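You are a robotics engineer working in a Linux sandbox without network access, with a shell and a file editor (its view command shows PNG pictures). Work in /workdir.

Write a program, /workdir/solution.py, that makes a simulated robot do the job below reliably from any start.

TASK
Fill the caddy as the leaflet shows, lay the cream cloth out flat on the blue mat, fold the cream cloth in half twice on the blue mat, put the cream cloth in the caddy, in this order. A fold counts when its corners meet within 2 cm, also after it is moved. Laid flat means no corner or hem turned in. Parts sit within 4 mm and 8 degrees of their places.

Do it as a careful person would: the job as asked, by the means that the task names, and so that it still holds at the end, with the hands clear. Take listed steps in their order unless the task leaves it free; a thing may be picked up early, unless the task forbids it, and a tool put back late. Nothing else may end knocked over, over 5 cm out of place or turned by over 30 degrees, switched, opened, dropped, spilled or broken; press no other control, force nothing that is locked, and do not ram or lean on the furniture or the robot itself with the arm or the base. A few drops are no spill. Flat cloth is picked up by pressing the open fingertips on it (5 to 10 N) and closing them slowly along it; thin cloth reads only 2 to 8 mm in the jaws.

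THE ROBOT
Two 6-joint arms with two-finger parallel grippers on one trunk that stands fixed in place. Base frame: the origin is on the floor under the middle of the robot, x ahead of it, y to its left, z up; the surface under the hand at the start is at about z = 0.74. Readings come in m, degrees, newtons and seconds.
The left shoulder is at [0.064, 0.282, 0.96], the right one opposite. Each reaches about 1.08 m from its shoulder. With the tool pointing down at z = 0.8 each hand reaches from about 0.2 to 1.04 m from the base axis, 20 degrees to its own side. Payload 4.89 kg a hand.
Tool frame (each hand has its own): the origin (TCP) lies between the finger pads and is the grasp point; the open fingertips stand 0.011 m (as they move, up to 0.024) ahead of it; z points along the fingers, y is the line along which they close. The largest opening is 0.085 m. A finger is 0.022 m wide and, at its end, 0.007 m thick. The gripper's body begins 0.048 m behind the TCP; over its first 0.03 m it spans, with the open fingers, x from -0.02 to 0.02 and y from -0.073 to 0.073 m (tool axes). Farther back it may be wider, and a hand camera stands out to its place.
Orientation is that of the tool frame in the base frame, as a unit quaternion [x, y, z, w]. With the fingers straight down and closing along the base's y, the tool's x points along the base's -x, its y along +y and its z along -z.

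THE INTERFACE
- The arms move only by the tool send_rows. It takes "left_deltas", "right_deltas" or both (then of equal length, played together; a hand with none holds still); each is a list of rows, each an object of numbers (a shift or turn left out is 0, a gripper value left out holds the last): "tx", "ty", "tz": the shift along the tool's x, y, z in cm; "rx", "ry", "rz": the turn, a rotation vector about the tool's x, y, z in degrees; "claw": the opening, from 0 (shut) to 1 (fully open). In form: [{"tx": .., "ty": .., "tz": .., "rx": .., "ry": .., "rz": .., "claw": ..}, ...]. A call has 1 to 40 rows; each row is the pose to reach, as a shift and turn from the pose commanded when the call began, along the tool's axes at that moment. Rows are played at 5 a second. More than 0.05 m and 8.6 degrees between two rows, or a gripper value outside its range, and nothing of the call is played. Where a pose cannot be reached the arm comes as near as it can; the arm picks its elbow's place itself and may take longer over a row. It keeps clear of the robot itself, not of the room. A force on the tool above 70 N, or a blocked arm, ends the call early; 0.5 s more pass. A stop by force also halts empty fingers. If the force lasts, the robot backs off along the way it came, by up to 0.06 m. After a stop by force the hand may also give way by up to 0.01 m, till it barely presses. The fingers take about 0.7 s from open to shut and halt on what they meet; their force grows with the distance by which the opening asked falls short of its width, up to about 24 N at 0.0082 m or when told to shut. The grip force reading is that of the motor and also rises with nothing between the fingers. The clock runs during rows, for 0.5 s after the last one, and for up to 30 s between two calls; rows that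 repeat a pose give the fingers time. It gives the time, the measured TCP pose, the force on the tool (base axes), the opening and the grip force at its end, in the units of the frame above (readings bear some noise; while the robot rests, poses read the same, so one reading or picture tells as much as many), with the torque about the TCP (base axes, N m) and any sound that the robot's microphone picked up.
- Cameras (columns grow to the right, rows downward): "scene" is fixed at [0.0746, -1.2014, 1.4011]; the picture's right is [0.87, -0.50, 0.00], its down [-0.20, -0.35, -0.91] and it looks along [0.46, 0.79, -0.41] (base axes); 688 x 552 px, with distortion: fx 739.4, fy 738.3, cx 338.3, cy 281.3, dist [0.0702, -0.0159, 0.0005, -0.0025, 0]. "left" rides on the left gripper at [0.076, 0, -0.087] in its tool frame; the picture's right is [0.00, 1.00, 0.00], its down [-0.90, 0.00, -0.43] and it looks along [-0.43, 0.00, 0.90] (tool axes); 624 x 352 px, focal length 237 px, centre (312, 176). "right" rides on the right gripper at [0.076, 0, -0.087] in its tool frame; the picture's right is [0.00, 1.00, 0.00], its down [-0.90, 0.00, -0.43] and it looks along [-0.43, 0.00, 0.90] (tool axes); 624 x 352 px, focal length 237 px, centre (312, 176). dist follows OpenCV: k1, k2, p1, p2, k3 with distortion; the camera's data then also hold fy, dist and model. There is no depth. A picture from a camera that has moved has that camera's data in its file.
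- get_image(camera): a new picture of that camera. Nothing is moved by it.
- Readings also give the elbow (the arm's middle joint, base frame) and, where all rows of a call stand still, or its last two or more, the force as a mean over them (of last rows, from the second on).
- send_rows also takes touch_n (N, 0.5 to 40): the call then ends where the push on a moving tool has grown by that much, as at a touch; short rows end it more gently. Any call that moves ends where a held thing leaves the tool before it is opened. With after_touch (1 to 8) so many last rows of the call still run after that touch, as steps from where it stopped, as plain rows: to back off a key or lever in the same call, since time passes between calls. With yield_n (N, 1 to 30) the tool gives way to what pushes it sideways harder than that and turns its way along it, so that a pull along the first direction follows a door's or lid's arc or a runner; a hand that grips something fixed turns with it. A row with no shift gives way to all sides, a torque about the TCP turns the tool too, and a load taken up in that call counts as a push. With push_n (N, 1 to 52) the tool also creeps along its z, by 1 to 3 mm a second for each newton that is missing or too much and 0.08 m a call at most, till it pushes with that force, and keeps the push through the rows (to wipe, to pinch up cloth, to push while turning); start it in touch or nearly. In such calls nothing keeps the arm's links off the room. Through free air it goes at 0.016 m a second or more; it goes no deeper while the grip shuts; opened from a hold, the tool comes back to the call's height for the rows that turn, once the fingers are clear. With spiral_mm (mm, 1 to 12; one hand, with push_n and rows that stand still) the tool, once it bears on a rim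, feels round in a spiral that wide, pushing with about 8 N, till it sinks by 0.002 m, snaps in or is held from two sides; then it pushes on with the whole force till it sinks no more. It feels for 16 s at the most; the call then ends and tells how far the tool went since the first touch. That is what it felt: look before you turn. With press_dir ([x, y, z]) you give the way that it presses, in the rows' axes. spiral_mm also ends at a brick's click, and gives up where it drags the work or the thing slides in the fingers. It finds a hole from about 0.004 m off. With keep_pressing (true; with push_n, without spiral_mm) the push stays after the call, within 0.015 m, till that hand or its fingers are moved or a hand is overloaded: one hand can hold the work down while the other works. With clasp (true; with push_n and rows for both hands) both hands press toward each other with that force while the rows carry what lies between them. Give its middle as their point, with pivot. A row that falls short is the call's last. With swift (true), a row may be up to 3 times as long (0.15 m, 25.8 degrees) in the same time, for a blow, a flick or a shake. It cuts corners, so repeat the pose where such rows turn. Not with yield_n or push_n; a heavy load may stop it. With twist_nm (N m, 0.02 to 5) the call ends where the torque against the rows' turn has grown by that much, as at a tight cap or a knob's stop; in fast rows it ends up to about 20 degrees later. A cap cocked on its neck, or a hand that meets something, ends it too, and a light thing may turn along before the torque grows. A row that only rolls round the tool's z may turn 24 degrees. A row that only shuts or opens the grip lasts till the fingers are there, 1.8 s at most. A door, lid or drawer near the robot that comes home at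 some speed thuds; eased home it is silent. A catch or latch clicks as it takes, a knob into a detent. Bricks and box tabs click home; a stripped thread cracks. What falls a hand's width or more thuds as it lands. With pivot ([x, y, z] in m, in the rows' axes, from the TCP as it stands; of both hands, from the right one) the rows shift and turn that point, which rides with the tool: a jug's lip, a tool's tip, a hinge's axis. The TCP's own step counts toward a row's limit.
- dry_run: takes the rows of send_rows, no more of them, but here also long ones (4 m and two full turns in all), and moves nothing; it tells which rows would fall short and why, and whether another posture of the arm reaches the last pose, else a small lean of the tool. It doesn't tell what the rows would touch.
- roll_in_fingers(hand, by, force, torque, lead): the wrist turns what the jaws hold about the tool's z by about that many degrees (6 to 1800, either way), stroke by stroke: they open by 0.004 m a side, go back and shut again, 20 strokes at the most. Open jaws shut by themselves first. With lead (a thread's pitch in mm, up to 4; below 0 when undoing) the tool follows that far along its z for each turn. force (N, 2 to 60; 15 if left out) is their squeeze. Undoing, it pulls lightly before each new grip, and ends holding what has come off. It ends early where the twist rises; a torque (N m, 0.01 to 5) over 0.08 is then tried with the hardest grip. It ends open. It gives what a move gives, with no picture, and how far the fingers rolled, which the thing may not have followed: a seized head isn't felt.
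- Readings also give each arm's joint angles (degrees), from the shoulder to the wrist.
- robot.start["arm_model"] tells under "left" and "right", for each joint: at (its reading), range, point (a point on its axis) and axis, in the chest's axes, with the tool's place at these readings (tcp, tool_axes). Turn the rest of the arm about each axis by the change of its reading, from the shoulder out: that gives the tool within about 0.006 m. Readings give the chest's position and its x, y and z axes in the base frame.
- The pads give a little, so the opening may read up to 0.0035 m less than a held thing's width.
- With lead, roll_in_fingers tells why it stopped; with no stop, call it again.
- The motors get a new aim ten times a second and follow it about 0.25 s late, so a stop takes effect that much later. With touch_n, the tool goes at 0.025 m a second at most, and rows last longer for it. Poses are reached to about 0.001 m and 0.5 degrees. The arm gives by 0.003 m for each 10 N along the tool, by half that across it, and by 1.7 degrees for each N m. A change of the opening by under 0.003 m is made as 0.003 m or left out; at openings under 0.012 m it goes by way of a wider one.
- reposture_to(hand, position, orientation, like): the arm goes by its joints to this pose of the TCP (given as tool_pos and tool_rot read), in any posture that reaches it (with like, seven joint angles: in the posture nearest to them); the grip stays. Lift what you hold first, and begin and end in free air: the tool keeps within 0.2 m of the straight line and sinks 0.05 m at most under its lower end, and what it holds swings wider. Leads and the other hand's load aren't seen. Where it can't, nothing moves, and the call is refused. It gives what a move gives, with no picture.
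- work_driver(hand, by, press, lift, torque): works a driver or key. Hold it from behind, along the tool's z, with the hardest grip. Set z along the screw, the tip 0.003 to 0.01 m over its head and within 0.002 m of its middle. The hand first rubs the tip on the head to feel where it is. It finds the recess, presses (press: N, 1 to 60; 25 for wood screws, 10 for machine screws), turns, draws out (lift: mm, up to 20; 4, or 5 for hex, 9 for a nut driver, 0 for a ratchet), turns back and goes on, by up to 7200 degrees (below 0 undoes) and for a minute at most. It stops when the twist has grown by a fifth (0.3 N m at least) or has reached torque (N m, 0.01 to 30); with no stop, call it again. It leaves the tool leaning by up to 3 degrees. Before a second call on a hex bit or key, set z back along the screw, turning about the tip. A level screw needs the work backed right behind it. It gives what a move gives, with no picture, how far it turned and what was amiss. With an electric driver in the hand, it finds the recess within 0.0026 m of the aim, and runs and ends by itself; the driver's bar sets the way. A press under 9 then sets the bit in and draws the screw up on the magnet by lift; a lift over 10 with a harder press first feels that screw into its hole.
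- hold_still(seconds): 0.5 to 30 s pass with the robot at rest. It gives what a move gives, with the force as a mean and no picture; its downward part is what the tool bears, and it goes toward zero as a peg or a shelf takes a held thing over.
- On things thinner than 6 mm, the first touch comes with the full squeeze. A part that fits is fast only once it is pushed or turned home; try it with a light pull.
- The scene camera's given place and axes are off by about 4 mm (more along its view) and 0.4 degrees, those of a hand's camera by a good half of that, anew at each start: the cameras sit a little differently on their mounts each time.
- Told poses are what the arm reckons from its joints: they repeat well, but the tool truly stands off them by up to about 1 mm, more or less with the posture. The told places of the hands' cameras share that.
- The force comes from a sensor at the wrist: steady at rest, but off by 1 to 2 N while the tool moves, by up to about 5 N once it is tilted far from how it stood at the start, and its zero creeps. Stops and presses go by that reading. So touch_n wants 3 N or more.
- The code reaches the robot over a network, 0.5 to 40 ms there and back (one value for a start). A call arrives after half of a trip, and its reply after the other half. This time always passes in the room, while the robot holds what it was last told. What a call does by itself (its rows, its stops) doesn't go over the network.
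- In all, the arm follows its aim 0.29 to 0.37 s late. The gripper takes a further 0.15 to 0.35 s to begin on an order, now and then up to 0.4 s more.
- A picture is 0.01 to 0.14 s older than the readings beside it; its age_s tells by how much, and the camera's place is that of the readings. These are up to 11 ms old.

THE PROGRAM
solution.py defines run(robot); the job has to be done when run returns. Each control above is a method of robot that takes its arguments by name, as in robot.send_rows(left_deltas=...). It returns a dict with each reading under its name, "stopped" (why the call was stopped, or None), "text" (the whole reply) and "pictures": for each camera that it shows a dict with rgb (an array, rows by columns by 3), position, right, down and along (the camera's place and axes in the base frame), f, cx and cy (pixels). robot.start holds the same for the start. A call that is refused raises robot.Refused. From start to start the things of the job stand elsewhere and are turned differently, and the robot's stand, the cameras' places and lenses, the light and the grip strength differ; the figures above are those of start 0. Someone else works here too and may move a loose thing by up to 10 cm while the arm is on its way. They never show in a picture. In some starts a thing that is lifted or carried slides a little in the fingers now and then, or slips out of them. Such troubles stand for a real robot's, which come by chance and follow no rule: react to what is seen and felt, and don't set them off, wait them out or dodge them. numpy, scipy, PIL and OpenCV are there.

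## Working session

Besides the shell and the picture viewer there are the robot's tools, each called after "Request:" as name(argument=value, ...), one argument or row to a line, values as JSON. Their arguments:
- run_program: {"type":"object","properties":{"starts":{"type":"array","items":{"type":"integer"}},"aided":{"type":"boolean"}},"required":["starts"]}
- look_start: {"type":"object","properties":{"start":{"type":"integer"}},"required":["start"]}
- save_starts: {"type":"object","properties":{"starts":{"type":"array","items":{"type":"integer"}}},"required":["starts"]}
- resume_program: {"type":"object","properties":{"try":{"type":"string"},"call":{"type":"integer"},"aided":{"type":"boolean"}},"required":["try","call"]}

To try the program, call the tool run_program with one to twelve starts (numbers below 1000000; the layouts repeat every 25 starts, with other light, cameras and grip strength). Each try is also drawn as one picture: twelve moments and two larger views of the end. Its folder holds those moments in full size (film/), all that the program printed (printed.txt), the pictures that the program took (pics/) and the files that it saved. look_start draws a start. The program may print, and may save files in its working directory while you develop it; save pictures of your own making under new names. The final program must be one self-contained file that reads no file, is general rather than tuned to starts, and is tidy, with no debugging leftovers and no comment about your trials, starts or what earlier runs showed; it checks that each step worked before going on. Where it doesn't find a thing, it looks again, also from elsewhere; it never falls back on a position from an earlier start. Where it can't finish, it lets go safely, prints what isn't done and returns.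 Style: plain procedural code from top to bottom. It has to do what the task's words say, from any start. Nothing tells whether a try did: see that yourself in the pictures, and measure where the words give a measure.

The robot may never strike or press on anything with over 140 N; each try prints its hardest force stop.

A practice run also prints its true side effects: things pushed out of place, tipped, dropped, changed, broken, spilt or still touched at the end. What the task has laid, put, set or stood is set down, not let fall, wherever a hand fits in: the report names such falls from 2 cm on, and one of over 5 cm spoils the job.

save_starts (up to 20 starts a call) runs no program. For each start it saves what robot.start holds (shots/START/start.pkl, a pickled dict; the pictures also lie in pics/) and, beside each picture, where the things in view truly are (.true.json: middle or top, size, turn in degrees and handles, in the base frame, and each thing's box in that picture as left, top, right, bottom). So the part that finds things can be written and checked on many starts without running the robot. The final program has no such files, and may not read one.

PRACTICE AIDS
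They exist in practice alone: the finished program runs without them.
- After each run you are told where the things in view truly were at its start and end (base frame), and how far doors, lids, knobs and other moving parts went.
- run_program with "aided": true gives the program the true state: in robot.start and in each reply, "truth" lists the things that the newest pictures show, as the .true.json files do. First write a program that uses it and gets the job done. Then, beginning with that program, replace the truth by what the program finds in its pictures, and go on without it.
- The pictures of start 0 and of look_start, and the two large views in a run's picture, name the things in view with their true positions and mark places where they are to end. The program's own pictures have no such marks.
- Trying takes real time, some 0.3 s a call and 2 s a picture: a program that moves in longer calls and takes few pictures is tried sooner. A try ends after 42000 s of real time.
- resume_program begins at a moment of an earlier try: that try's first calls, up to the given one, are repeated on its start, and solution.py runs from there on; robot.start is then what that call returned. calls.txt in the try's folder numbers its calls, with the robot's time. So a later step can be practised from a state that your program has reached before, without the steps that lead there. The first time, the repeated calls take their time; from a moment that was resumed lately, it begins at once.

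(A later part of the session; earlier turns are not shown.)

```bash
cd /workdir && cat src/20_vision.py src/35_findcloth.py src/40_motion.py
```

```text
# ---------------------------------------------------------------- pictures

def colour_maps(rgb):
    """For each colour, how likely each pixel is to have it. Table and mat tell the cast and the exposure."""
    logs = np.log(cv2.GaussianBlur(rgb, (0, 0), 0.8) + 4)
    tint = np.dstack([logs[..., 0] - logs[..., 1], logs[..., 2] - logs[..., 1], logs.mean(-1)])
    cast = np.vstack([tint[::3, ::3].reshape(-1, 3) - COLOURS[name][0] for name in ('table', 'mat')])
    cast = cast[np.hypot(cast[:, 0], cast[:, 1]) < 0.13]
    tint -= np.median(cast, 0) if len(cast) > 300 else (0, 0, 4.3)
    like = {name: (1 + (((tint - np.float32(mean)) / np.float32(spread)) ** 2).sum(-1) / 8) ** -5 / np.prod(spread)
            for name, (mean, spread) in COLOURS.items()}
    total = sum(like.values()) + 0.02
    return {name: (value / total).astype(np.float32) for name, value in like.items()}, tint


def clear_of_fingers(pic, opening):
    """1 where the picture is not hidden by the hand's own fingers, else 0."""
    rows, columns = pic['rgb'].shape[:2]
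    tip = np.array([0.011 - 0.076, opening / 2, ahead(opening) + 0.087])
    depth = tip @ (-0.43, 0, 0.90)
    u, v = pic['f'] * tip[1] / depth, pic['cy'] + pic['f'] * (tip @ (-0.90, 0, -0.43)) / depth
    mask = np.ones((rows, columns), np.float32)
    for side in (-1, 1):
        finger = [(u - 6, v - 9), (u + 26, v - 9), (u + 52, v + 26), (u + 112, v + 38), (columns / 2, rows - 12),
                  (columns / 2, rows), (0, rows), (0, rows - 24), (u - 6, rows - 24)]
        cv2.fillPoly(mask, [np.int32([(pic['cx'] + side * a, b) for a, b in finger])], 0)
    return mask


def prepared(raw, opening, mount):
    """A camera's picture with what is derived from it; mount corrects the camera's place and axes."""
    rgb = np.asarray(raw['rgb'], np.float32)
    pic = dict(rgb=rgb, f=raw['f'], cx=raw['cx'] - 0.5, cy=raw['cy'] - 0.5, position=np.array(raw['position']),
               axes=Rot.from_matrix(np.array([raw['right'], raw['down'], raw['along']]).T).as_matrix())
    pic['smooth'] = cv2.GaussianBlur(rgb, (0, 0), 0.7)
    du, dv = (cv2.Sobel(pic['smooth'], -1, *order) / 8 for order in ((1, 0), (0, 1)))
    edges = np.dstack([(du * du - dv * dv).sum(-1), 2 * (du * dv).sum(-1)])
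    pic['edges'] = cv2.GaussianBlur(edges / ((du * du + dv * dv).sum(-1, keepdims=True) + 30), (0, 0), 0.7)
    pic['maps'], pic['tint'] = colour_maps(rgb)
    pic['clear'] = clear_of_fingers(pic, opening)
    return remounted(pic, mount)


def remounted(pic, mount):
    return dict(pic, position=pic['position'] + pic['axes'] @ mount[:3],
                axes=pic['axes'] @ Rot.from_rotvec(mount[3:]).as_matrix())


def project(pic, points):
    d = (points - pic['position']) @ pic['axes']
    return d[..., :2] * (pic['f'] / np.maximum(d[..., 2:], 1e-3)) + (pic['cx'], pic['cy'])


def back_project(pic, uv, z):
    uv = np.asarray(uv, float)
    rays = np.concatenate([uv - (pic['cx'], pic['cy']), np.full_like(uv[..., :1], pic['f'])], -1) @ pic['axes'].T
    return pic['position'] + rays * (z - pic['position'][2]) / np.minimum(rays[..., 2:], -1e-3)


def sample(image, uv):
    """The image's values at an array of pixel places with two leading axes; 0 outside the picture."""
    return cv2.remap(image, np.clip(uv, -9, 9999).astype(np.float32), None, cv2.INTER_LINEAR)


def edge_scores(pic, segments, shifts):
    """For each shift, the share of the segments that then lie along an edge in the picture."""
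    ends = project(pic, segments)
    along = ends[:, 1] - ends[:, 0]
    u, v = (along / np.maximum(np.linalg.norm(along, axis=1, keepdims=True), 1e-6)).T
    edges = sample(pic['edges'] * pic['clear'][..., None], project(pic, segments.mean(1) + shifts[:, None]))
    return (edges[..., 0] * (v * v - u * u) - 2 * edges[..., 1] * u * v).mean(1)


def edge_offsets(pic, uv, normals, reach):
    """How far along its normal the clearest edge lies from each pixel place, and how far to trust it."""
    steps = np.arange(-reach - 1, reach + 1.1, 0.5)
    lines = uv[:, None] + normals[:, None] * steps[:, None]
    colours = sample(pic['smooth'], lines)
    change = np.linalg.norm(colours[:, 2:] - colours[:, :-2], axis=-1)
    best = 1 + np.argmax((change * np.exp(-0.5 * (steps[1:-1] / reach) ** 2))[:, 1:-1], 1)
    before, peak, after = (change[np.arange(len(uv)), best + k] for k in (-1, 0, 1))
    offsets = steps[best + 1] + 0.25 * (before - after) / np.minimum(before - 2 * peak + after, -1e-6)
    seen = (sample(pic['clear'], lines).min(1) > 0.99) & (peak >= np.maximum(before, after))
    return np.where(seen, offsets, 0), np.clip(peak / 10, 0, 1) * seen


def fit_edges(pics, outline, place, rot, slack, pivot=None, frame=Rot.identity(), mount_slack=(0, 0), reach=5):
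    """Moves a model until its outline lies on the pictures' edges.

    outline(pic, place, rot) gives short segments in the model's own axes. slack holds the shifts (m) and
    turns (degrees) to be expected along the frame's axes, mount_slack those of the camera on its mount.
    Gives the place, the rotation, the camera's correction and the share of the outline that fits."""
    scale = np.r_[slack[:3], np.radians(slack[3:]), [mount_slack[0]] * 3, [np.radians(mount_slack[1])] * 3]
    pivot = place if pivot is None else pivot

    def moved(x):
        step = x * scale
        twist = Rot.from_rotvec(frame.apply(step[3:6]))
        return pivot + twist.apply(place - pivot) + frame.apply(step[:3]), twist * rot, step[6:]

    def misses(x):
        p, r, mount = moved(x)
        return np.concatenate([((project(remounted(pic, mount), p + r.apply(points)) - uv) * normals).sum(1)
                               for pic, points, uv, normals in found])

    x, trust = np.zeros(12), np.zeros(0)
    for width in (reach, (reach + 2) / 2, 2, 2):
        p, r, mount = moved(x)
        found, trusts = [], []
        for pic in pics:
            view = remounted(pic, mount)
            segments = outline(view, p, r)
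            ends = project(view, p + segments @ r.as_matrix().T)
            along = ends[:, 1] - ends[:, 0]
            normals = along[:, ::-1] * (1, -1) / np.maximum(np.linalg.norm(along, axis=1, keepdims=True), 1e-6)
            offsets, sure = edge_offsets(view, ends.mean(1), normals, width)
            shown = sample(view['clear'], ends.mean(1)[None])[0] > 0.99
            found.append((pic, segments.mean(1)[shown], (ends.mean(1) + normals * offsets[:, None])[shown],
                          normals[shown]))
            trusts.append(sure[shown])
        trust = np.concatenate(trusts)
        if trust.sum() < 10:
            return place, rot, np.zeros(6), 0.0
        for _ in range(3):
            weights = np.sqrt(trust / (1 + (misses(x) / (0.25 * width)) ** 2))
            x = least_squares(lambda y: np.r_[misses(y) * weights, y], x, method='lm', max_nfev=40).x
    return *moved(x), float(np.mean((np.abs(misses(x)) < 1) & (trust > 0.2)))


# ---------------------------------------------------------------- finding the mat, the leaflet and the caddy

def segments_of(points):
    return np.stack([points[:-1], points[1:]], 1)


def circle(middle, radius, count=48):
    angles = np.linspace(0, 2 * np.pi, count + 1)
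    return np.asarray(middle) + radius * np.stack([np.cos(angles), np.sin(angles), 0 * angles], 1)


def rectangle_sides(half, z, inset):
    """The four sides as (outward normal, points along it)."""
    sides = []
    for k in (0, 1):
        for sign in (-1, 1):
            normal, along = np.eye(3)[k] * sign, np.eye(3)[1 - k]
            run = np.linspace(inset - half[1 - k], half[1 - k] - inset, 40)
            sides.append((normal, normal * half[k] + along * run[:, None] + UP * z))
    return sides


def best_match(pic, evidence, points, wanted, places, yaws):
    """The place and yaw at which the evidence (-1 to 1) under the points best agrees with what is wanted."""
    evidence = cv2.GaussianBlur(evidence * pic['clear'], (0, 0), 1.0)
    scores = np.array([sample(evidence, project(pic, places[:, None] + turn('z', yaw).apply(points))) @ wanted
                       for yaw in yaws]) / np.abs(wanted).sum()
    k, i = np.unravel_index(np.argmax(scores), scores.shape)
    return places[i], turn('z', yaws[k]), scores[k, i]


def border_points(half, z, gap):
    sides = rectangle_sides(half, z, 0.015)
    inner, outer = (np.vstack([run[::4] + normal * shift for normal, run in sides]) for shift in (-gap, gap))
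    return np.vstack([inner, outer]), np.r_[np.ones(len(inner)), -np.ones(len(outer))]


def mat_outline(pic, place, rot):
    return np.vstack([segments_of(run) for _, run in rectangle_sides(MAT_HALF, 0, 0.01)])


def find_mat(pic):
    """The middle of the mat's top, or None."""
    places = grid(np.arange(0.45, 0.95, 0.004), np.arange(-0.35, 0.3, 0.004), [MAT_Z]).reshape(-1, 3)
    place, rot, score = best_match(pic, 2 * pic['maps']['mat'] - 1, *border_points(MAT_HALF, 0, 0.005), places, [0])
    place, _, _, share = fit_edges([pic], mat_outline, place, rot, (0.005, 0.005, 0, 0, 0, 0))
    return place if score > 0.4 and share > 0.4 else None


def table_edge(pic, place, rot):
    return segments_of(np.outer(np.linspace(-0.12, 0.12, 60), (0, 1, 0)))


def find_edge(pic):
    """The x of the table's near edge, or None."""
    run = np.outer(np.linspace(-0.12, 0.12, 20), (0, 1, 0))
    places = at(S['mat'], TABLE_Z) - np.outer(np.arange(0.185, 0.3, 0.002), (1, 0, 0)) - (0, 0.06, 0)
    place, rot, score = best_match(pic, 2 * pic['maps']['table'] - 1, np.vstack([run + (0.006, 0, 0), run - (0.006, 0, 0)]),
                                   np.repeat([1, -1], len(run)), places, [0])
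    place, _, _, share = fit_edges([pic], table_edge, place, rot, (0.01, 0, 0, 0, 0, 0), reach=8)
    return place[0] if score > 0.4 and share > 0.5 else None


def find_leaflet(pic):
    """The middle of the leaflet's lower edge and its rotation, or None."""
    up_the_face = LEAFLET_SLOPE * np.linspace(0.01, 0.15, 8)[:, None]
    lower, sides = np.outer(np.linspace(-0.2, 0.2, 21), (0, 1, 0)), []
    for sign in (-1, 1):
        sides.append([up_the_face + (0, sign * (LEAFLET_HALF + gap), 0) for gap in (-0.006, 0.01)])
    inner = np.vstack([lower + LEAFLET_SLOPE * 0.006] + [side[0] for side in sides])
    outer = np.vstack([lower - (0.008, 0, 0)] + [side[1] for side in sides])
    places = at(S['mat'], TABLE_Z) + grid(np.arange(0.16, 0.36, 0.004), np.arange(-0.35, 0.25, 0.006), [0]).reshape(-1, 3)
    evidence = 1 - 2 * (pic['maps']['table'] + pic['maps']['mat'])
    place, rot, score = best_match(pic, evidence, np.vstack([inner, outer]),
                                   np.r_[np.ones(len(inner)), -np.ones(len(outer))], places, np.arange(-30, 31, 2))
    return (place, rot) if score > 0.4 else None


def from_leaflet(points):
    """How far the nearest of the points is from the leaflet and its stand; below 0 inside."""
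    place, rot = S['leaflet']
    x, y, z = rot.inv().apply(points - place).T
    return np.max([z * LEAFLET_SLOPE[0] - x * LEAFLET_SLOPE[2], np.abs(y) - LEAFLET_HALF, z - 0.265], 0).min()


def caddy_outline(pic, place, rot):
    """The rims of the empty holes, the bare peg, and the walls' edges that stand out against the table."""
    eye = rot.inv().apply(pic['position'] - place)
    lines = [circle(middle, radius) for middle, radius in HOLES[S['filled']:]]
    if S['filled'] <= len(HOLES):
        lines.append(circle(PEG + UP * PEG_Z, 0.011))
        toward = (eye - PEG) * (1, 1, 0)
        if np.linalg.norm(toward) > 0.04:
            spread = np.degrees(np.arccos(PEG_RADIUS / np.linalg.norm(toward)))
            lines += [PEG + turn('z', angle).apply(unit(toward)) * PEG_RADIUS + np.outer(np.linspace(0.025, 0.057, 13), UP)
                      for angle in (-spread, spread)]
    lines += [run - UP * RIM_Z * (normal @ (eye - run[0]) > 0)
              for normal, run in rectangle_sides(CADDY_HALF + 0.0002, RIM_Z, 0.015)]
    return np.vstack([segments_of(line) for line in lines])


def find_caddy(pic, near, span, yaws):
    """The caddy's place and rotation within span of a point, or None."""
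    points, wanted = border_points(CADDY_HALF, RIM_Z, 0.006)
    evidence = 1 - 2 * (pic['maps']['table'] + pic['maps']['mat'])
    place, rot = at(near, TABLE_Z), turn('z', np.mean(yaws))
    for step, reach, turns in ((0.006, span, yaws), (0.002, 0.008, None)):
        steps = np.arange(-reach, reach + 1e-6, step)
        turns = heading(rot.apply((1, 0, 0))) + np.arange(-3, 4) if turns is None else turns
        place, rot, score = best_match(pic, evidence, points, wanted, place + grid(steps, steps, [0]).reshape(-1, 3),
                                       turns)
    place, rot, _, share = fit_edges([pic], caddy_outline, place, rot, (0.005, 0.005, 0, 0, 0, 2), reach=7)
    return (place, rot) if score > 0.2 and share > 0.55 else None




# ---------------------------------------------------------------- finding the cloth

def cloth_outline(*pics):
    """The outline of the cloth on the table and the mat, as points a millimetre apart; None if it isn't seen.

    Each place is judged from the nearest camera that sees it."""
    points = at((S['edge'], S['mat'][1]), MAT_Z) + grid(np.arange(0.005, 0.5, 0.001), np.arange(-0.23, 0.62, 0.001), [0.001])[:, :, 0]
    covers, distances = [], []
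    for pic in pics:
        uv = project(pic, points)
        maps = {name: sample(values * pic['clear'], uv) for name, values in pic['maps'].items()}
        stripes = maps['table'] + maps['orange'] + maps['brown'] + 0.5 * maps['white']
        covers.append(maps['cloth'] + stripes * on_mat(points, -0.003))
        distances.append(np.linalg.norm(points - pic['position'], axis=-1) + (sample(pic['clear'], uv) < 0.99))
    cover = np.choose(np.argmin(distances, 0), covers)
    mask = cv2.morphologyEx(np.uint8(cover > 0.5), cv2.MORPH_OPEN, np.ones((3, 3)))
    mask = cv2.morphologyEx(mask, cv2.MORPH_CLOSE, cv2.getStructuringElement(cv2.MORPH_ELLIPSE, (25, 25)))
    contours, _ = cv2.findContours(mask, cv2.RETR_EXTERNAL, cv2.CHAIN_APPROX_NONE)
    contour = max(contours, key=cv2.contourArea, default=None)
    if contour is None or cv2.contourArea(contour) < 5000:
        return None
    return points[contour[:, 0, 1], contour[:, 0, 0], :2]


def area_of(outline):
    return cv2.contourArea(np.float32(outline))


def corners_of(outline):
    """The near right, far right, far left and near left corner of an outline."""
    slant = (cv2.minAreaRect(np.float32(outline))[2] + 45) % 90 - 45
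    diagonals = turn('z', slant).apply([(-1, -1, 0), (1, -1, 0), (1, 1, 0), (-1, 1, 0)])[:, :2]
    return np.array([outline[reach > reach.max() - 0.0008].mean(0) for reach in diagonals @ outline.T])


def edge_at(outline, point, direction):
    """The outermost place at which a line from a point in some direction meets the outline."""
    along, across = (outline - point) @ direction, (outline - point) @ (-direction[1], direction[0])
    return point + direction * along[np.abs(across) < max(0.003, np.abs(across).min() + 0.001)].max()


def overhang_in(pic, y):
    """How far the cloth, which is brighter than table and floor but for its stripes, reaches beyond the table's edge near some y."""
    reaches = np.arange(-0.085, 0.045, 0.001)
    points = grid(S['edge'] - reaches, y + np.arange(-0.03, 0.031, 0.002), [TABLE_Z])[:, :, 0]
    brightness = np.percentile(sample(np.float32(pic['tint'][..., 2]), project(pic, points)), 60, axis=1)
    return reaches[np.argmax(brightness < np.median(brightness[:25]) - 0.3)]


def lies_in_bin(pic):
    """Whether the cloth covers as much of the bin's floor as it should, and none of the walls."""
    place, rot = S['caddy']
    floor = BIN_MIDDLE + grid(*[np.linspace(-half, half, 30) for half in BIN_HALF - 0.008], [0])[:, :, 0]
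    walls = np.array([run + normal * 0.008 for normal, run in rectangle_sides(CADDY_HALF, RIM_Z, 0.015)])
    inside, outside = (np.mean(sample(pic['maps']['cloth'] * pic['clear'], project(pic, place + points @ rot.as_matrix().T)) > 0.5)
                       for points in (floor, walls))
    log('  in bin', inside, outside)
    return inside > 0.2 and outside < 0.02


# ---------------------------------------------------------------- moving

def reading(hand, name):
    return np.array(S['now'][f'{hand}_{name}'], float)


def pose(hand):
    return reading(hand, 'tool_pos'), Rot.from_quat(reading(hand, 'tool_rot'))


def width(hand):
    return float(reading(hand, 'gripper_width'))


def play(paths, **options):
    """Plays rows of (place, rotation, opening) for one or both hands. Tells whether it ended on a touch."""
    first, count = 0, max(len(path) for path in paths.values())
    while first < count:
        for hand, path in paths.items():
            tcp, axes = pose(hand)
            options[hand + '_deltas'] = rows = []
            for k in range(first, min(first + 40, count)):
                place, rot, opening = path[min(k, len(path) - 1)]
                place = within_reach(hand, place, rot, 0)
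                numbers = *axes.inv().apply(place - tcp) * 100, *(axes.inv() * rot).as_rotvec(degrees=True)
                rows.append(dict(zip(('tx', 'ty', 'tz', 'rx', 'ry', 'rz'), map(float, numbers))))
                if opening is not None:
                    rows[-1]['claw'] = float(np.clip(opening / FULL_OPEN, 0, 1))
        try:
            S['now'] = S['robot'].send_rows(**options)
        except S['robot'].Refused as refusal:
            raise Trouble(f'a move was refused: {refusal}')
        stopped = S['now']['stopped']
        if stopped and 'as much as was asked' in stopped:
            return True
        if stopped and 'left the tool' in stopped and 'held' not in S:  # Cloth that settles in the fingers does this too.
            log('  SETTLED', stopped, [(width(h), reading(h, 'finger_force')) for h in paths])
            first += max(int(re.search(r'row (\d+)|$', stopped).group(1) or 40) - 2, 1)
        elif stopped:
            raise Trouble(stopped)
        else:
            first += 40
    return False


def move(goals, step=0.045, **options):
    """Takes one or both hands along straight lines through lists of (place, rotation, opening).

    None keeps a value. Tells whether the move ended on a touch."""
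    paths = {hand: [(*pose(hand), None)] for hand in goals}
    for k in range(max(len(way) for way in goals.values())):
        legs = {}
        for hand, way in goals.items():
            (start, before, _), (place, rot, opening) = paths[hand][-1], way[min(k, len(way) - 1)]
            turns = [(down().inv() * r).as_rotvec(degrees=True) for r in (before, before if rot is None else rot)]
            legs[hand] = np.array([start, start if place is None else place]), np.array(turns), opening
        count = 1 + int(max(max(np.linalg.norm(places[1] - places[0]) / step, np.linalg.norm(turns[1] - turns[0]) / 8)
                            for places, turns, _ in legs.values()))
        for hand, (places, turns, opening) in legs.items():
            paths[hand] += [(place, down() * Rot.from_rotvec(twist, degrees=True), opening) for place, twist
                            in zip(np.linspace(*places, count + 1)[1:], np.linspace(*turns, count + 1)[1:])]
    if play({hand: path[1:] for hand, path in paths.items()}, **options):
        return True
    for hand, path in paths.items():
        miss = (pose(hand)[0] - path[-1][0])[:2 if 'push_n' in options else 3]
        if np.linalg.norm(miss) > 0.012:
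            log('short', hand, miss, ' '.join(l for l in S['now']['text'].splitlines() if not l.startswith(('left_','right_','chest','time')) or 'joint' in l)[:700])
            raise Trouble(f'the {hand} hand fell short of its goal')
    return False


def stay(hand, opening, rows=3):
    return [(*pose(hand), opening)] * rows


def way_to(hand, place, rot, opening, height=0.94):
    """Waypoints that lead up, across in front of the leaflet, and down to a pose."""
    start = pose(hand)[0]
    if np.linalg.norm((place - start)[:2]) < 0.02 and (pose(hand)[1].inv() * rot).magnitude() < 0.1:
        return [(place, rot, opening)]
    first, last = (at(p, max(p[2], height)) for p in (start, place))
    front = S['mat'][0] + 0.16 if 'mat' in S else np.inf
    before, after = (np.minimum(p, (front, np.inf, np.inf)) for p in (first, last))
    return [(first, None, None), (before, None, opening), (after, rot, opening), (last, rot, opening),
            (place, rot, opening)]


def send(hand, place, rot, opening=FULL_OPEN):
    """Takes a hand to a pose and the other one out of its way."""
    other = 'left' if hand == 'right' else 'right'
    goals = {hand: way_to(hand, place, rot, opening)}
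    side = HANDS[other]
    if side * (pose(other)[0][1] - place[1]) < 0.33 or pose(other)[0][2] < 0.92:
        y = side * max(side * pose(other)[0][1], side * place[1] + 0.36)
        goals[other] = way_to(other, np.array([0.56, np.clip(y, -0.62, 0.52), 0.98]), down(), FULL_OPEN)
    move(goals)


def look(hand):
    reply = S['robot'].get_image(camera=hand)
    dump(hand, reply)  # DEV
    return prepared(reply['pictures'][hand], width(hand), S['mount'][hand])


def look_from(hand, place, rot):
    send(hand, within_reach(hand, place, rot), rot)
    return look(hand)


def reach_left(hand, place, rot):
    """By how much the arm could stretch further at this pose; below 0 where it is out of reach."""
    side, fingers = HANDS[hand], rot.apply(UP)
    wrist = place - 0.242 * fingers - (0.06, 0.42 * side, 0.96)
    bearing = np.arctan2(wrist[1], wrist[0]) + side * np.arcsin(0.133 / max(np.hypot(*wrist[:2]), 0.14))
    across = np.array([-np.sin(bearing), np.cos(bearing), 0])
    return 0.817 - np.linalg.norm(wrist - across * (wrist @ across) - 0.1 * unit(np.cross(fingers, across)))


def within_reach(hand, place, rot, spare=0.008):
    """The place, drawn in toward the arm as far as it has to be."""
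    for _ in range(10):
        lack = spare - reach_left(hand, place, rot)
        if lack <= 0:
            break
        place = place - (lack + 0.0005) * unit(at(place[:2] - (0.06, 0.42 * HANDS[hand]), 0))
    return place


def hand_points(opening):
    """Points on the outside of the fingers, the gripper's body and the camera, in the tool's axes."""
    half = opening / 2
    flank = [(half, ahead(opening)), (half + 0.008, ahead(opening)), (half + 0.016, -0.015), (half + 0.03, -0.035),
             (0.073, -0.05), (0.06, -0.09)]
    return np.array([(x, side * y, z) for side in (-1, 1) for x in (-0.011, 0.011) for y, z in flank]
                    + [(x, 0, z) for x in (-0.04, 0.04) for z in (-0.08, -0.14, -0.2)]
                    + [(x, y, z) for x, z in ((0.06, -0.08), (0.095, -0.075)) for y in (-0.025, 0, 0.025)])


def clearance(points, skip=None):
    """How far the nearest of the points is from the leaflet, the caddy, a heap of cloth and the parts but skip."""
    points = points.reshape(-1, 3)
    place, rot = S['caddy']
    local = rot.inv().apply(points - place)
    outside = (np.abs(local[:, :2]) - CADDY_HALF).max(1)
    inside = (BIN_HALF - np.abs(local - BIN_MIDDLE)[:, :2]).min(1)
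    gaps = [from_leaflet(points), np.max([outside, inside, local[:, 2] - RIM_Z], 0).min()]
    if S['filled'] < len(PARTS) and area_of(S['cloth']) < 0.7 * CLOTH_SIZE.prod():
        low, high = at(S['cloth'].min(0), 0), at(S['cloth'].max(0), TABLE_Z + 0.05)
        gaps.append(np.maximum(low - points, points - high).max(1).min())
    for part in PARTS:
        if part is not skip and part.name in S['parts']:
            place, rot = S['parts'][part.name]
            x, y, z = rot.inv().apply(points - place).T
            gaps.append(np.max([np.hypot(x, y) - part.radius, z - part.height, -z], 0).min())
    return min(gaps)
```

Request:
resume_program(
  try="088_start44",
  call=44,
  aided=true,
)

```text
start 44: the program ran to its end; ended at 140 s after 31 calls; force stops 0; side effects: none; picture: runs/089_start44/film.png
truly, at the start (base frame, m): blue starch bottle middle [0.736, 0.338, 0.803], turned -90.0 degrees; yellow stain stick middle [0.876, 0.411, 0.786], turned -161.0 degrees; round clothes brush middle [0.854, 0.477, 0.793], turned -178.0 degrees; green lint roll middle [0.921, 0.26, 0.79], turned 116.0 degrees; orange stopper middle [0.846, 0.32, 0.752], turned -107.0 degrees; cream cloth middle [0.581, 0.38, 0.74], its own corners [[0.441, 0.552, 0.717], [0.444, 0.213, 0.737], [0.723, 0.219, 0.741], [0.71, 0.551, 0.741]], 100% lying open; blue mat top [0.675, -0.005, 0.744], turned -90.0 degrees; caddy top [0.623, -0.375, 0.744], turned -90.0 degrees; caddy middle [0.66, -0.375, 0.772], turned -90.0 degrees
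truly, at the end (base frame, m): blue starch bottle middle [0.736, 0.338, 0.803], turned -90.0 degrees; yellow stain stick middle [0.876, 0.411, 0.786], turned -161.0 degrees; round clothes brush middle [0.854, 0.477, 0.793], turned -178.0 degrees; green lint roll middle [0.921, 0.26, 0.79], turned 116.0 degrees; orange stopper middle [0.846, 0.32, 0.752], turned -107.0 degrees; cream cloth middle [0.585, 0.001, 0.745], its own corners [[0.441, -0.085, 0.73], [0.446, -0.082, 0.737], [0.725, -0.08, 0.746], [0.719, -0.077, 0.745]], 53% lying open; blue mat top [0.675, -0.005, 0.744], turned -90.0 degrees; caddy top [0.623, -0.375, 0.744], turned -90.0 degrees; caddy middle [0.66, -0.375, 0.772], turned -90.0 degrees
```

```bash
cd /workdir && ls runs | tail -3 && grep -E "STEP|TROUBLE|lacks|size" runs/089_start44/log.txt | cut -c1-220; cat src/50_parts.py
```

```text
088_start44
088_start45
089_start44
  91.2   size [237. 349.] 0.9114
  91.2   lacks [57 58 62 58 55 58 61 56 53 59 56  2  5  6  3  0 -1  1  4  7  1  7]
  91.2 STEP lay_flat
 105.6   lacks [-1  2  8  4  1  4  8  3 -1  2  1  2  5  3  0 -1  0  5  8  3  1  1]
 105.6   size [290.1693 350.1369] 0.9241
 105.6   lacks [-1  2  8  4  1  4  8  3 -1  2  1  2  5  3  0 -1  0  5  8  3  1  1]
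 105.6 STEP first_fold
 140.1   size [174.2378 268.0029] 0.918
 140.1   lacks [ 22  22  23  24  26  25  23  20  18  22  19 175 175 173 173 173 173 176 178 174 173 174]
 140.1 STEP second_fold


# ---------------------------------------------------------------- the survey

def first_found(what, find, hand, views):
    """Looks from one view after the other till find sees the thing."""
    for place, rot in views:
        found = find(look_from(hand, np.array(place), rot))
        if found is not None:
            return found
    raise Trouble(f'the {what} was not found')


def locate_caddy():
    x, y = S['mat'][:2] + (0, -0.35)
    S['caddy'] = first_found('caddy', lambda pic: find_caddy(pic, (x, y), 0.17, np.arange(-30, 31, 3)), 'right',
                             [((x + 0.04, y + dy, 1.04), down(0, lean)) for dy, lean in ((0, -20), (0.1, -20), (-0.05, -5))])
    S['parts'].update({part.name: (seat_of(part), Rot.identity()) for part in PARTS[:S['filled']]})


def calibrate(hand, outline, place, rot, slack, views):
    """Finds how a camera sits on its mount from views of a known thing. Gives that thing's pose, or None."""
    views = [(within_reach(hand, place + rot.apply(shift), axes), axes, FULL_OPEN) for shift, axes in views]
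    send(hand, *views[0])
    pics = []
    for view in views:
        move({hand: [view] * 2})
        pics.append(look(hand))
    place, rot, mount, share = fit_edges(pics, outline, place, rot, slack, mount_slack=(0.003, 0.3), reach=9)
    log('calibrated', hand, mount[:3] * 1000, np.degrees(mount[3:]), share, place)
    if share > 0.6:
        S['mount'][hand] = mount
        return place, rot


def locate_mat():
    S['mat'] = first_found('mat', find_mat, 'right', [((x, y, 1.06), down(0, -20))
                                                      for x, y in ((0.72, -0.15), (0.65, -0.25), (0.78, -0.05))])


def locate_edge():
    x, y = S['mat'][:2]
    S['edge'] = first_found("table's edge", find_edge, 'right',
                            [((x - 0.1, y + dy, z), down(0, -20)) for dy, z in ((-0.06, 0.92), (-0.12, 0.98), (0, 1.02))])
    log('edge', S['edge'] - x)


def locate_cloth():
    x, y = S['mat'][:2]
    S['cloth'] = first_found('cloth', cloth_outline, 'left',
                             [((x + dx, y + dy, 1.02), down(0, -20)) for dx, dy in ((-0.02, 0.33), (0, 0.1), (0.1, 0.4))])


def note_parts(pic, parts, fallen=False):
    for part in parts:
        found = find_part(pic, part, fallen=fallen) if part.name not in S['parts'] else None
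        if found is not None:
            S['parts'][part.name] = found
            log('  saw', part.name, found[0], found[1].apply(UP))


def table_views():
    """Views that between them show the whole table from several sides."""
    views = [('left', 0.06, 0.36, 0, 0), ('left', 0.10, 0.27, 0, 15), ('left', 0.08, 0.44, -20, 15),
             ('left', 0.02, 0.42, 0, -20), ('right', 0.04, 0, 0, -10), ('right', 0.04, -0.35, 0, -10),
             ('left', 0.12, 0.25, 45, 10), ('left', 0.12, 0.48, -45, 10), ('right', 0.06, -0.5, 0, 15),
             ('right', 0.06, 0, 0, 20)]
    return [(hand, at(S['mat'][:2] + (x, y), 1.04), down(yaw, lean)) for hand, x, y, yaw, lean in views]


def survey():
    """Finds the mat, the caddy, the leaflet and the parts."""
    move({hand: [(at(pose(hand)[0], 1.06), None, FULL_OPEN), (np.array([0.65, 0.27 * side, 1.06]), down(), FULL_OPEN)]
          for hand, side in HANDS.items()})
    locate_mat()
    for _ in range(3):
        locate_caddy()
        caddy = calibrate('right', caddy_outline, *S['caddy'], (0.005, 0.005, 0, 0, 0, 2),
                          [((0.06, 0, 0.22), down(0, -15)), ((0.11, -0.02, 0.15), down(-60)), ((0.13, 0, 0.14), down()),
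                           ((0.11, 0.03, 0.15), down(90)), ((0.11, 0.02, 0.15), down(135))])
        if caddy:
            S['caddy'] = caddy
            break
    else:
        raise Trouble('the camera could not be set true on the caddy')
    locate_mat()
    locate_edge()
    x, y = S['mat'][:2]
    S['leaflet'] = first_found('leaflet', find_leaflet, 'right',
                               [((x + 0.03, y + dy, 1.02), down(0, 15)) for dy in (-0.05, 0.08, -0.15)])
    log('mat', S['mat'], 'leaflet', S['leaflet'][0], heading(S['leaflet'][1].apply((1, 0, 0))))
    calibrate('left', mat_outline, S['mat'], Rot.identity(), (0.0007, 0.0007, 0, 0, 0, 0),
              [((0, 0.05, 0.24), down(0, -20)), ((0, 0.02, 0.19), down(-90, -10)), ((0, 0.02, 0.19), down(-45, 5))])
    locate_cloth()
    for hand, place, rot in table_views()[:4]:
        if len(S['parts']) < len(PARTS):
            note_parts(look_from(hand, place, rot), PARTS)


# ---------------------------------------------------------------- filling the caddy

def search(part):
    """Looks for a part from view after view, whether it stands or lies."""
    views = table_views()
    views.sort(key=lambda view: np.linalg.norm(view[1][:2] - S['lost_at'][:2]) if 'lost_at' in S else 0)
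    for hand, place, rot in views:
        note_parts(look_from(hand, place, rot), [part], fallen=True)
        if part.name in S['parts']:
            return True
    return False


def gap_for(part):
    return 2 * part.radius + 0.024


def plan_grip(part, place, rot):
    """The hand and the pose with which to take a part: within reach, clear of the rest, as upright as can be."""
    axis = rot.apply(UP)
    points = hand_points(gap_for(part))
    if stands(rot):
        grips = [(place + axis * part.grip, down(yaw, lean), abs(lean) * 2e-4 + abs(yaw - 45) * 1e-5)
                 for yaw in range(-120, 121, 15) for lean in (0, 15, 30, 40, -15, -30)]
    else:
        tcp = place + axis * min(part.grip, part.height - 0.02)
        tcp[2] = max(tcp[2], floor_at(tcp) + 0.026)
        grips = [(tcp, down(heading(-sign * axis), sign * lean), (40 - lean) * 5e-4 + sign * 1e-3)
                 for sign in (-1, 1) for lean in (40, 25) if abs(heading(-sign * axis)) < 130]
    plans = []
    for hand in HANDS:
        for tcp, axes, cost in grips:
            reach = min(reach_left(hand, tcp + UP * rise, axes) for rise in (0, 0.145))
            room = clearance(tcp + axes.apply(points) + UP * np.array([0, 0.05, 0.1])[:, None, None], part)
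            direct = hand == 'right' and axes.apply(UP)[2] < -0.999 and tcp[1] < S['mat'][1] + MAT_HALF[1]
            if reach > 0 and (direct or hand == 'left' or tcp[1] < S['mat'][1]):
                plans.append((2 * min(reach, 0.015) + min(room, 0.02) - cost + 0.01 * direct, room, hand, tcp, axes, direct))
    if not plans:
        raise Trouble(f'the {part.name} is out of reach')
    best = max(plans, key=itemgetter(0))
    log('  grip', best[2], best[3], 'z', best[4].apply(UP), 'yaw', heading(-best[4].apply((1, 0, 0))), 'room', best[1])
    return best[2:]


def pick_up(part):
    """Takes hold of a part after a close look at it. Gives the hand, and whether it can go straight to the caddy."""
    for _ in range(5):
        place, rot = S['parts'].pop(part.name)
        S['lost_at'] = place
        hand, tcp, axes, direct = plan_grip(part, place, rot)
        top = max(p[2] for p in (place, place + rot.apply(UP * part.height))) + 0.05
        send(hand, at(tcp, max(top, tcp[2] + 0.06)), axes, gap_for(part))
        pic = look(hand)
        found = find_part(pic, part, near=place, fallen=True)
        if found is None:
            raise Trouble(f'the {part.name} is no longer there')
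        if part is STOPPER and under_cloth(pic, found[0]):
            uncover(0)
            raise Trouble('the cloth lay on the stopper')
        shift = middle_of(part, *found) - middle_of(part, place, rot)
        log('  close', found[0], 'shift', shift, 'axis', found[1].apply(UP), truth_of(part, *found))
        if np.linalg.norm(shift) < 0.012 and found[1].apply(UP) @ rot.apply(UP) > 0.98:
            break
        S['parts'][part.name] = found
    else:
        raise Trouble(f'the {part.name} is seen at a new place each time')
    tcp = tcp + shift
    move({hand: [(at(tcp, pose(hand)[0][2] - 0.02), axes, None)]})
    if move({hand: [(tcp, axes, None)]}, step=0.02, touch_n=8):
        raise Trouble(f'the fingers met something on the way to the {part.name}')
    play({hand: stay(hand, ROLL_GRIP * (part is ROLL), 4)})
    log('  width', width(hand), reading(hand, 'finger_force'))
    if not holds_part(hand) or width(hand) > 2 * part.radius + 0.004:
        raise Trouble(f'the {part.name} is not in the fingers')
    middle, axis, closing = middle_of(part, *found), found[1].apply(UP), axes.apply((0, 1, 0))
    middle -= closing * (closing @ (middle - pose(hand)[0]))
    rot = Rot.align_vectors([axis - closing * (closing @ axis)], [axis])[0] * found[1]
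    hold(hand, part, middle - rot.apply(UP * part.height / 2), rot)
    return hand, direct


def holds_part(hand):
    return width(hand) > 0.012 and reading(hand, 'finger_force') > 1.5


def hold(hand, part, place, rot):
    """Notes how the part sits in the hand."""
    tcp, axes = pose(hand)
    S['held'] = hand, part, axes.inv().apply(place - tcp), axes.inv() * rot


def held_pose():
    hand, _, place, rot = S['held']
    tcp, axes = pose(hand)
    return tcp + axes.apply(place), axes * rot


def look_at_held():
    """Corrects how the part sits in the hand from a new picture; gives that picture with the part blanked."""
    hand, part = S['held'][:2]
    pic = look(hand)
    found = find_held(pic, part, pose(hand), *held_pose())
    if not holds_part(hand):
        raise Trouble(f'the {part.name} is no longer in the fingers')
    if found is None: log('  NOT SEEN in hand')  # DEV
    found = found or held_pose()
    log('  held', (found[0] - held_pose()[0]) * 1000, found[1].apply(UP), truth_of(part, *found))
    hold(hand, part, *found)
    return without(pic, part, *found)


def upright_at(foot, yaw=None):
    """The waypoint at which the held part stands upright with its foot at a place."""
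    hand, _, place, rot = S['held']
    axes = Rot.align_vectors([UP], [held_pose()[1].apply(UP)])[0] * pose(hand)[1]
    if yaw is not None:
        axes = turn('z', yaw + 90 - heading(axes.apply((0, 1, 0)))) * axes
    return foot - axes.apply(place), axes, None


def carry(foot, yaw):
    """Carries the held part, upright, to just over a place; it goes only as high as it has to."""
    hand, part = S['held'][:2]
    start, front = held_pose()[0], S['mat'][0] + 0.16
    for rise in np.arange(0.02, 0.15, 0.025):
        z = max(start[2] + rise, foot[2])
        feet = [at(start, z), at((min(start[0], front), start[1]), z), at(foot, z)]
        way = [upright_at(feet[0]), upright_at(feet[1]), upright_at(feet[2], yaw), upright_at(foot, yaw)]
        points = [np.linspace(a + circle((0, 0, 0), part.radius, 8), b + circle((0, 0, 0), part.radius, 8), 30)
                  for a, b in zip(feet, feet[1:])]
        points += [np.linspace(*[tcp + axes.apply(hand_points(2 * part.radius)) for tcp, axes, _ in leg], 30)
                   for leg in zip(way, way[1:3])]
        if min(clearance(p[2:], part) for p in points) > 0.012:
            break
    log('  carry', rise)
    if not stands(held_pose()[1]):
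        way.insert(0, (pose(hand)[0] + UP * 0.055, None, None))
    move({hand: way}, step=0.03)


def let_go():
    hand, part = S['held'][:2]
    S['parts'][part.name] = held_pose()
    del S['held']
    tcp, axes = pose(hand)
    move({hand: stay(hand, gap_for(part)) + [(at(tcp, max(tcp[2] + 0.06, 0.9)), axes, None)]}, step=0.025)


def stand_on_mat():
    """Stands the held part on the middle of the mat, where both hands reach it."""
    hand, part = S['held'][:2]
    foot = S['mat'] + (0, 0.02, 0)
    now = heading(pose(hand)[1].apply((0, 1, 0))) - 90
    yaws = sorted(range(-120, 121, 15), key=lambda yaw: abs((yaw - now + 180) % 360 - 180))

    def merit(yaw):
        tcp, axes, _ = upright_at(foot, yaw)
        return (min(reach_left(hand, tcp + UP * 0.1, axes), 0.01)
                + min(clearance(tcp + axes.apply(hand_points(gap_for(part))), part), 0.03))

    yaw = max(yaws, key=merit)
    other = 'left' if hand == 'right' else 'right'
    move({other: way_to(other, at((0.6, foot[1] + 0.38 * HANDS[other]), 0.98), down(), FULL_OPEN)})
    carry(foot + UP * 0.02, yaw)
    look_at_held()
    move({hand: [upright_at(foot + UP * 0.008)]})
    if not move({hand: [upright_at(foot - UP * 0.015)]}, step=0.003, touch_n=3):
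        raise Trouble(f'the {part.name} did not meet the mat')
    log('  set', held_pose()[0] - foot)
    let_go()
    S['parts'][part.name] = at(S['parts'][part.name][0], MAT_Z), Rot.identity()


def aim_at_seat(part):
    """Looks at the held part and at its seat; gives the place of the seat, or None if the caddy has been moved."""
    pic = look_at_held()
    for seated in PARTS[:min(S['filled'], 3)]:
        pic = without(pic, seated, seat_of(seated), Rot.identity())
    place, rot, _, share = fit_edges([pic], caddy_outline, *S['caddy'], (0.002, 0.002, 0, 0, 0, 0.5), reach=7)
    log('  caddy', (place - S['caddy'][0]) * 1000, share, truth_of(None, place, rot))
    if share < 0.55:
        return None
    S['caddy'] = place, rot
    if part is STOPPER:
        place, rot, _, share = fit_edges([pic], part_outline(ROLL), seat_of(ROLL), Rot.identity(),
                                         (0.003, 0.003, 0, 0, 0, 0), reach=9)
        log('  roll', (place - seat_of(ROLL)) * 1000, share, truth_of(ROLL, place, rot))
        return at(place, seat_of(part)[2]) if share > 0.4 else None
    return seat_of(part)


def push_home(seat):
    """Pushes on the held part, giving way sideways, for as long as it sinks toward its seat."""
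    for _ in range(8):
        before = pose('right')[0][2]
        play({'right': stay('right', None, 6)}, push_n=10, yield_n=1.5)
        log('  push', held_pose()[0] - seat, reading('right', 'contact_force'), reading('right', 'torque'))
        if before - pose('right')[0][2] < 0.001 or held_pose()[0][2] < seat[2]:
            break
    move({'right': [(pose('right')[0] + UP * 0.0003 * reading('right', 'contact_force')[2], None, None)]})


def insert():
    """Puts the part in the right hand into its seat, aiming from over the caddy's plain floor."""
    part = S['held'][1]
    mouth = TABLE_Z + part.mouth
    beside = S['caddy'][1].apply((-0.075, -0.2 * part.seat[1], 0))
    carry(at(seat_of(part) + beside, mouth + 0.015), 90)
    for miss in [np.zeros(3)] * 2 + list(circle((0, 0, 0), 0.001, 4)[:4]):
        move({'right': [upright_at(at(seat_of(part) + beside, mouth + 0.015))]}, step=0.02)
        seat = aim_at_seat(part)
        if seat is None:
            stand_on_mat()
            locate_caddy()
            raise Trouble('the caddy has been moved')
        move({'right': [upright_at(at(seat + miss, mouth + rise)) for rise in (0.015, 0.008)]}, step=0.02)
        touched = move({'right': [upright_at(seat + miss - UP * 0.012)]}, step=0.004, touch_n=6)
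        above = held_pose()[0][2] - seat[2]
        log('  down', touched, above, reading('right', 'contact_force'), reading('right', 'torque'))
        if touched and above > 0.003:
            push_home(seat)
        if touched and held_pose()[0][2] - seat[2] < 0.003 + 0.4 * (mouth - seat[2]):
            let_go()
            return
        move({'right': [(pose('right')[0] + UP * (mouth + 0.012 - held_pose()[0][2]), None, None)]}, step=0.01)
    stand_on_mat()
    raise Trouble(f'the {part.name} does not go in')


def free_hands():
    """Sets down what is held where it is, opens the hands and lifts them apart."""
    if 'held' in S:
        hand = S['held'][0]
        S['lost_at'] = pose(hand)[0]
        if holds_part(hand):
            move({hand: [(at(pose(hand)[0], TABLE_Z + 0.02), None, None)]}, step=0.004, touch_n=4)
        del S['held']
    low = {hand: (pose(hand)[0], min(width(hand) + 0.024, FULL_OPEN)) for hand in HANDS if pose(hand)[0][2] < 0.92}
    if low:
        apart = 0.08 * (len(low) - 1)
        move({hand: stay(hand, opening) + [(at(tcp + (0, share * apart * HANDS[hand], 0), z), None, opening)
                                           for share, z in ((0.1, tcp[2] + 0.02), (1, 0.93))]
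              for hand, (tcp, opening) in low.items()}, step=0.025)


def uncover(sweep):
    """Draws the cloth off the stopper, the only part low enough to lie under it; along y by sweep if none of it shows."""
    locate_cloth()
    low, high = S['cloth'].min(0), S['cloth'].max(0)
    start, shift = (low + high) / 2, np.array([0, sweep])
    for x, y, _ in colour_spots(look('left'), STOPPER)[:1]:
        if np.linalg.norm(S['cloth'] - (x, y), axis=1).min() < 0.03:
            way = np.array([(-1, 0), (0, 1), (0, -1)])[np.argmin([high[0] - x, y - low[1], high[1] - y])]
            start, shift = (x, y) + 0.09 * way, 0.045 * way
    log('  uncover', start, shift, cloth_report())
    drag({'left': (start, down())}, {'left': shift})
    S['lost_at'] = at(start - shift, TABLE_Z)
    locate_cloth()
    log('  uncovered', cloth_report())


def put_in_caddy(part):
    sweeps = iter((-0.07, -0.07, 0.14, 0.07, 0.07))
    for _ in range(12):
        try:
            if part.name not in S['parts'] and not search(part):
                if part is STOPPER:
                    uncover(next(sweeps, 0))
                raise Trouble(f'the {part.name} was not found')
            hand, direct = pick_up(part)
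            if not direct:
                stand_on_mat()
                continue
            insert()
            move({'right': [(pose('right')[0] + (0, -0.02, 0.02), None, FULL_OPEN)]})
            if is_seated(look('right'), part):
                S['parts'][part.name] = seat_of(part), Rot.identity()
                log('  in', truth_of(part, seat_of(part), Rot.identity()))
                return
            del S['parts'][part.name]
        except Trouble as trouble:
            print('Trying again:', trouble)
            log('TROUBLE', trouble, [pose(h)[0] for h in HANDS])
            free_hands()
            S['robot'].get_image(camera='scene')  # DEV
            S['troubles'] = S.get('troubles', 0) + 1  # DEV
            if S['troubles'] > 4: raise  # DEV
    raise Trouble(f'the {part.name} could not be put in')


def fill_caddy():
    for part in PARTS:
        log('PART', part.name)
        put_in_caddy(part)
        S['filled'] += 1
```

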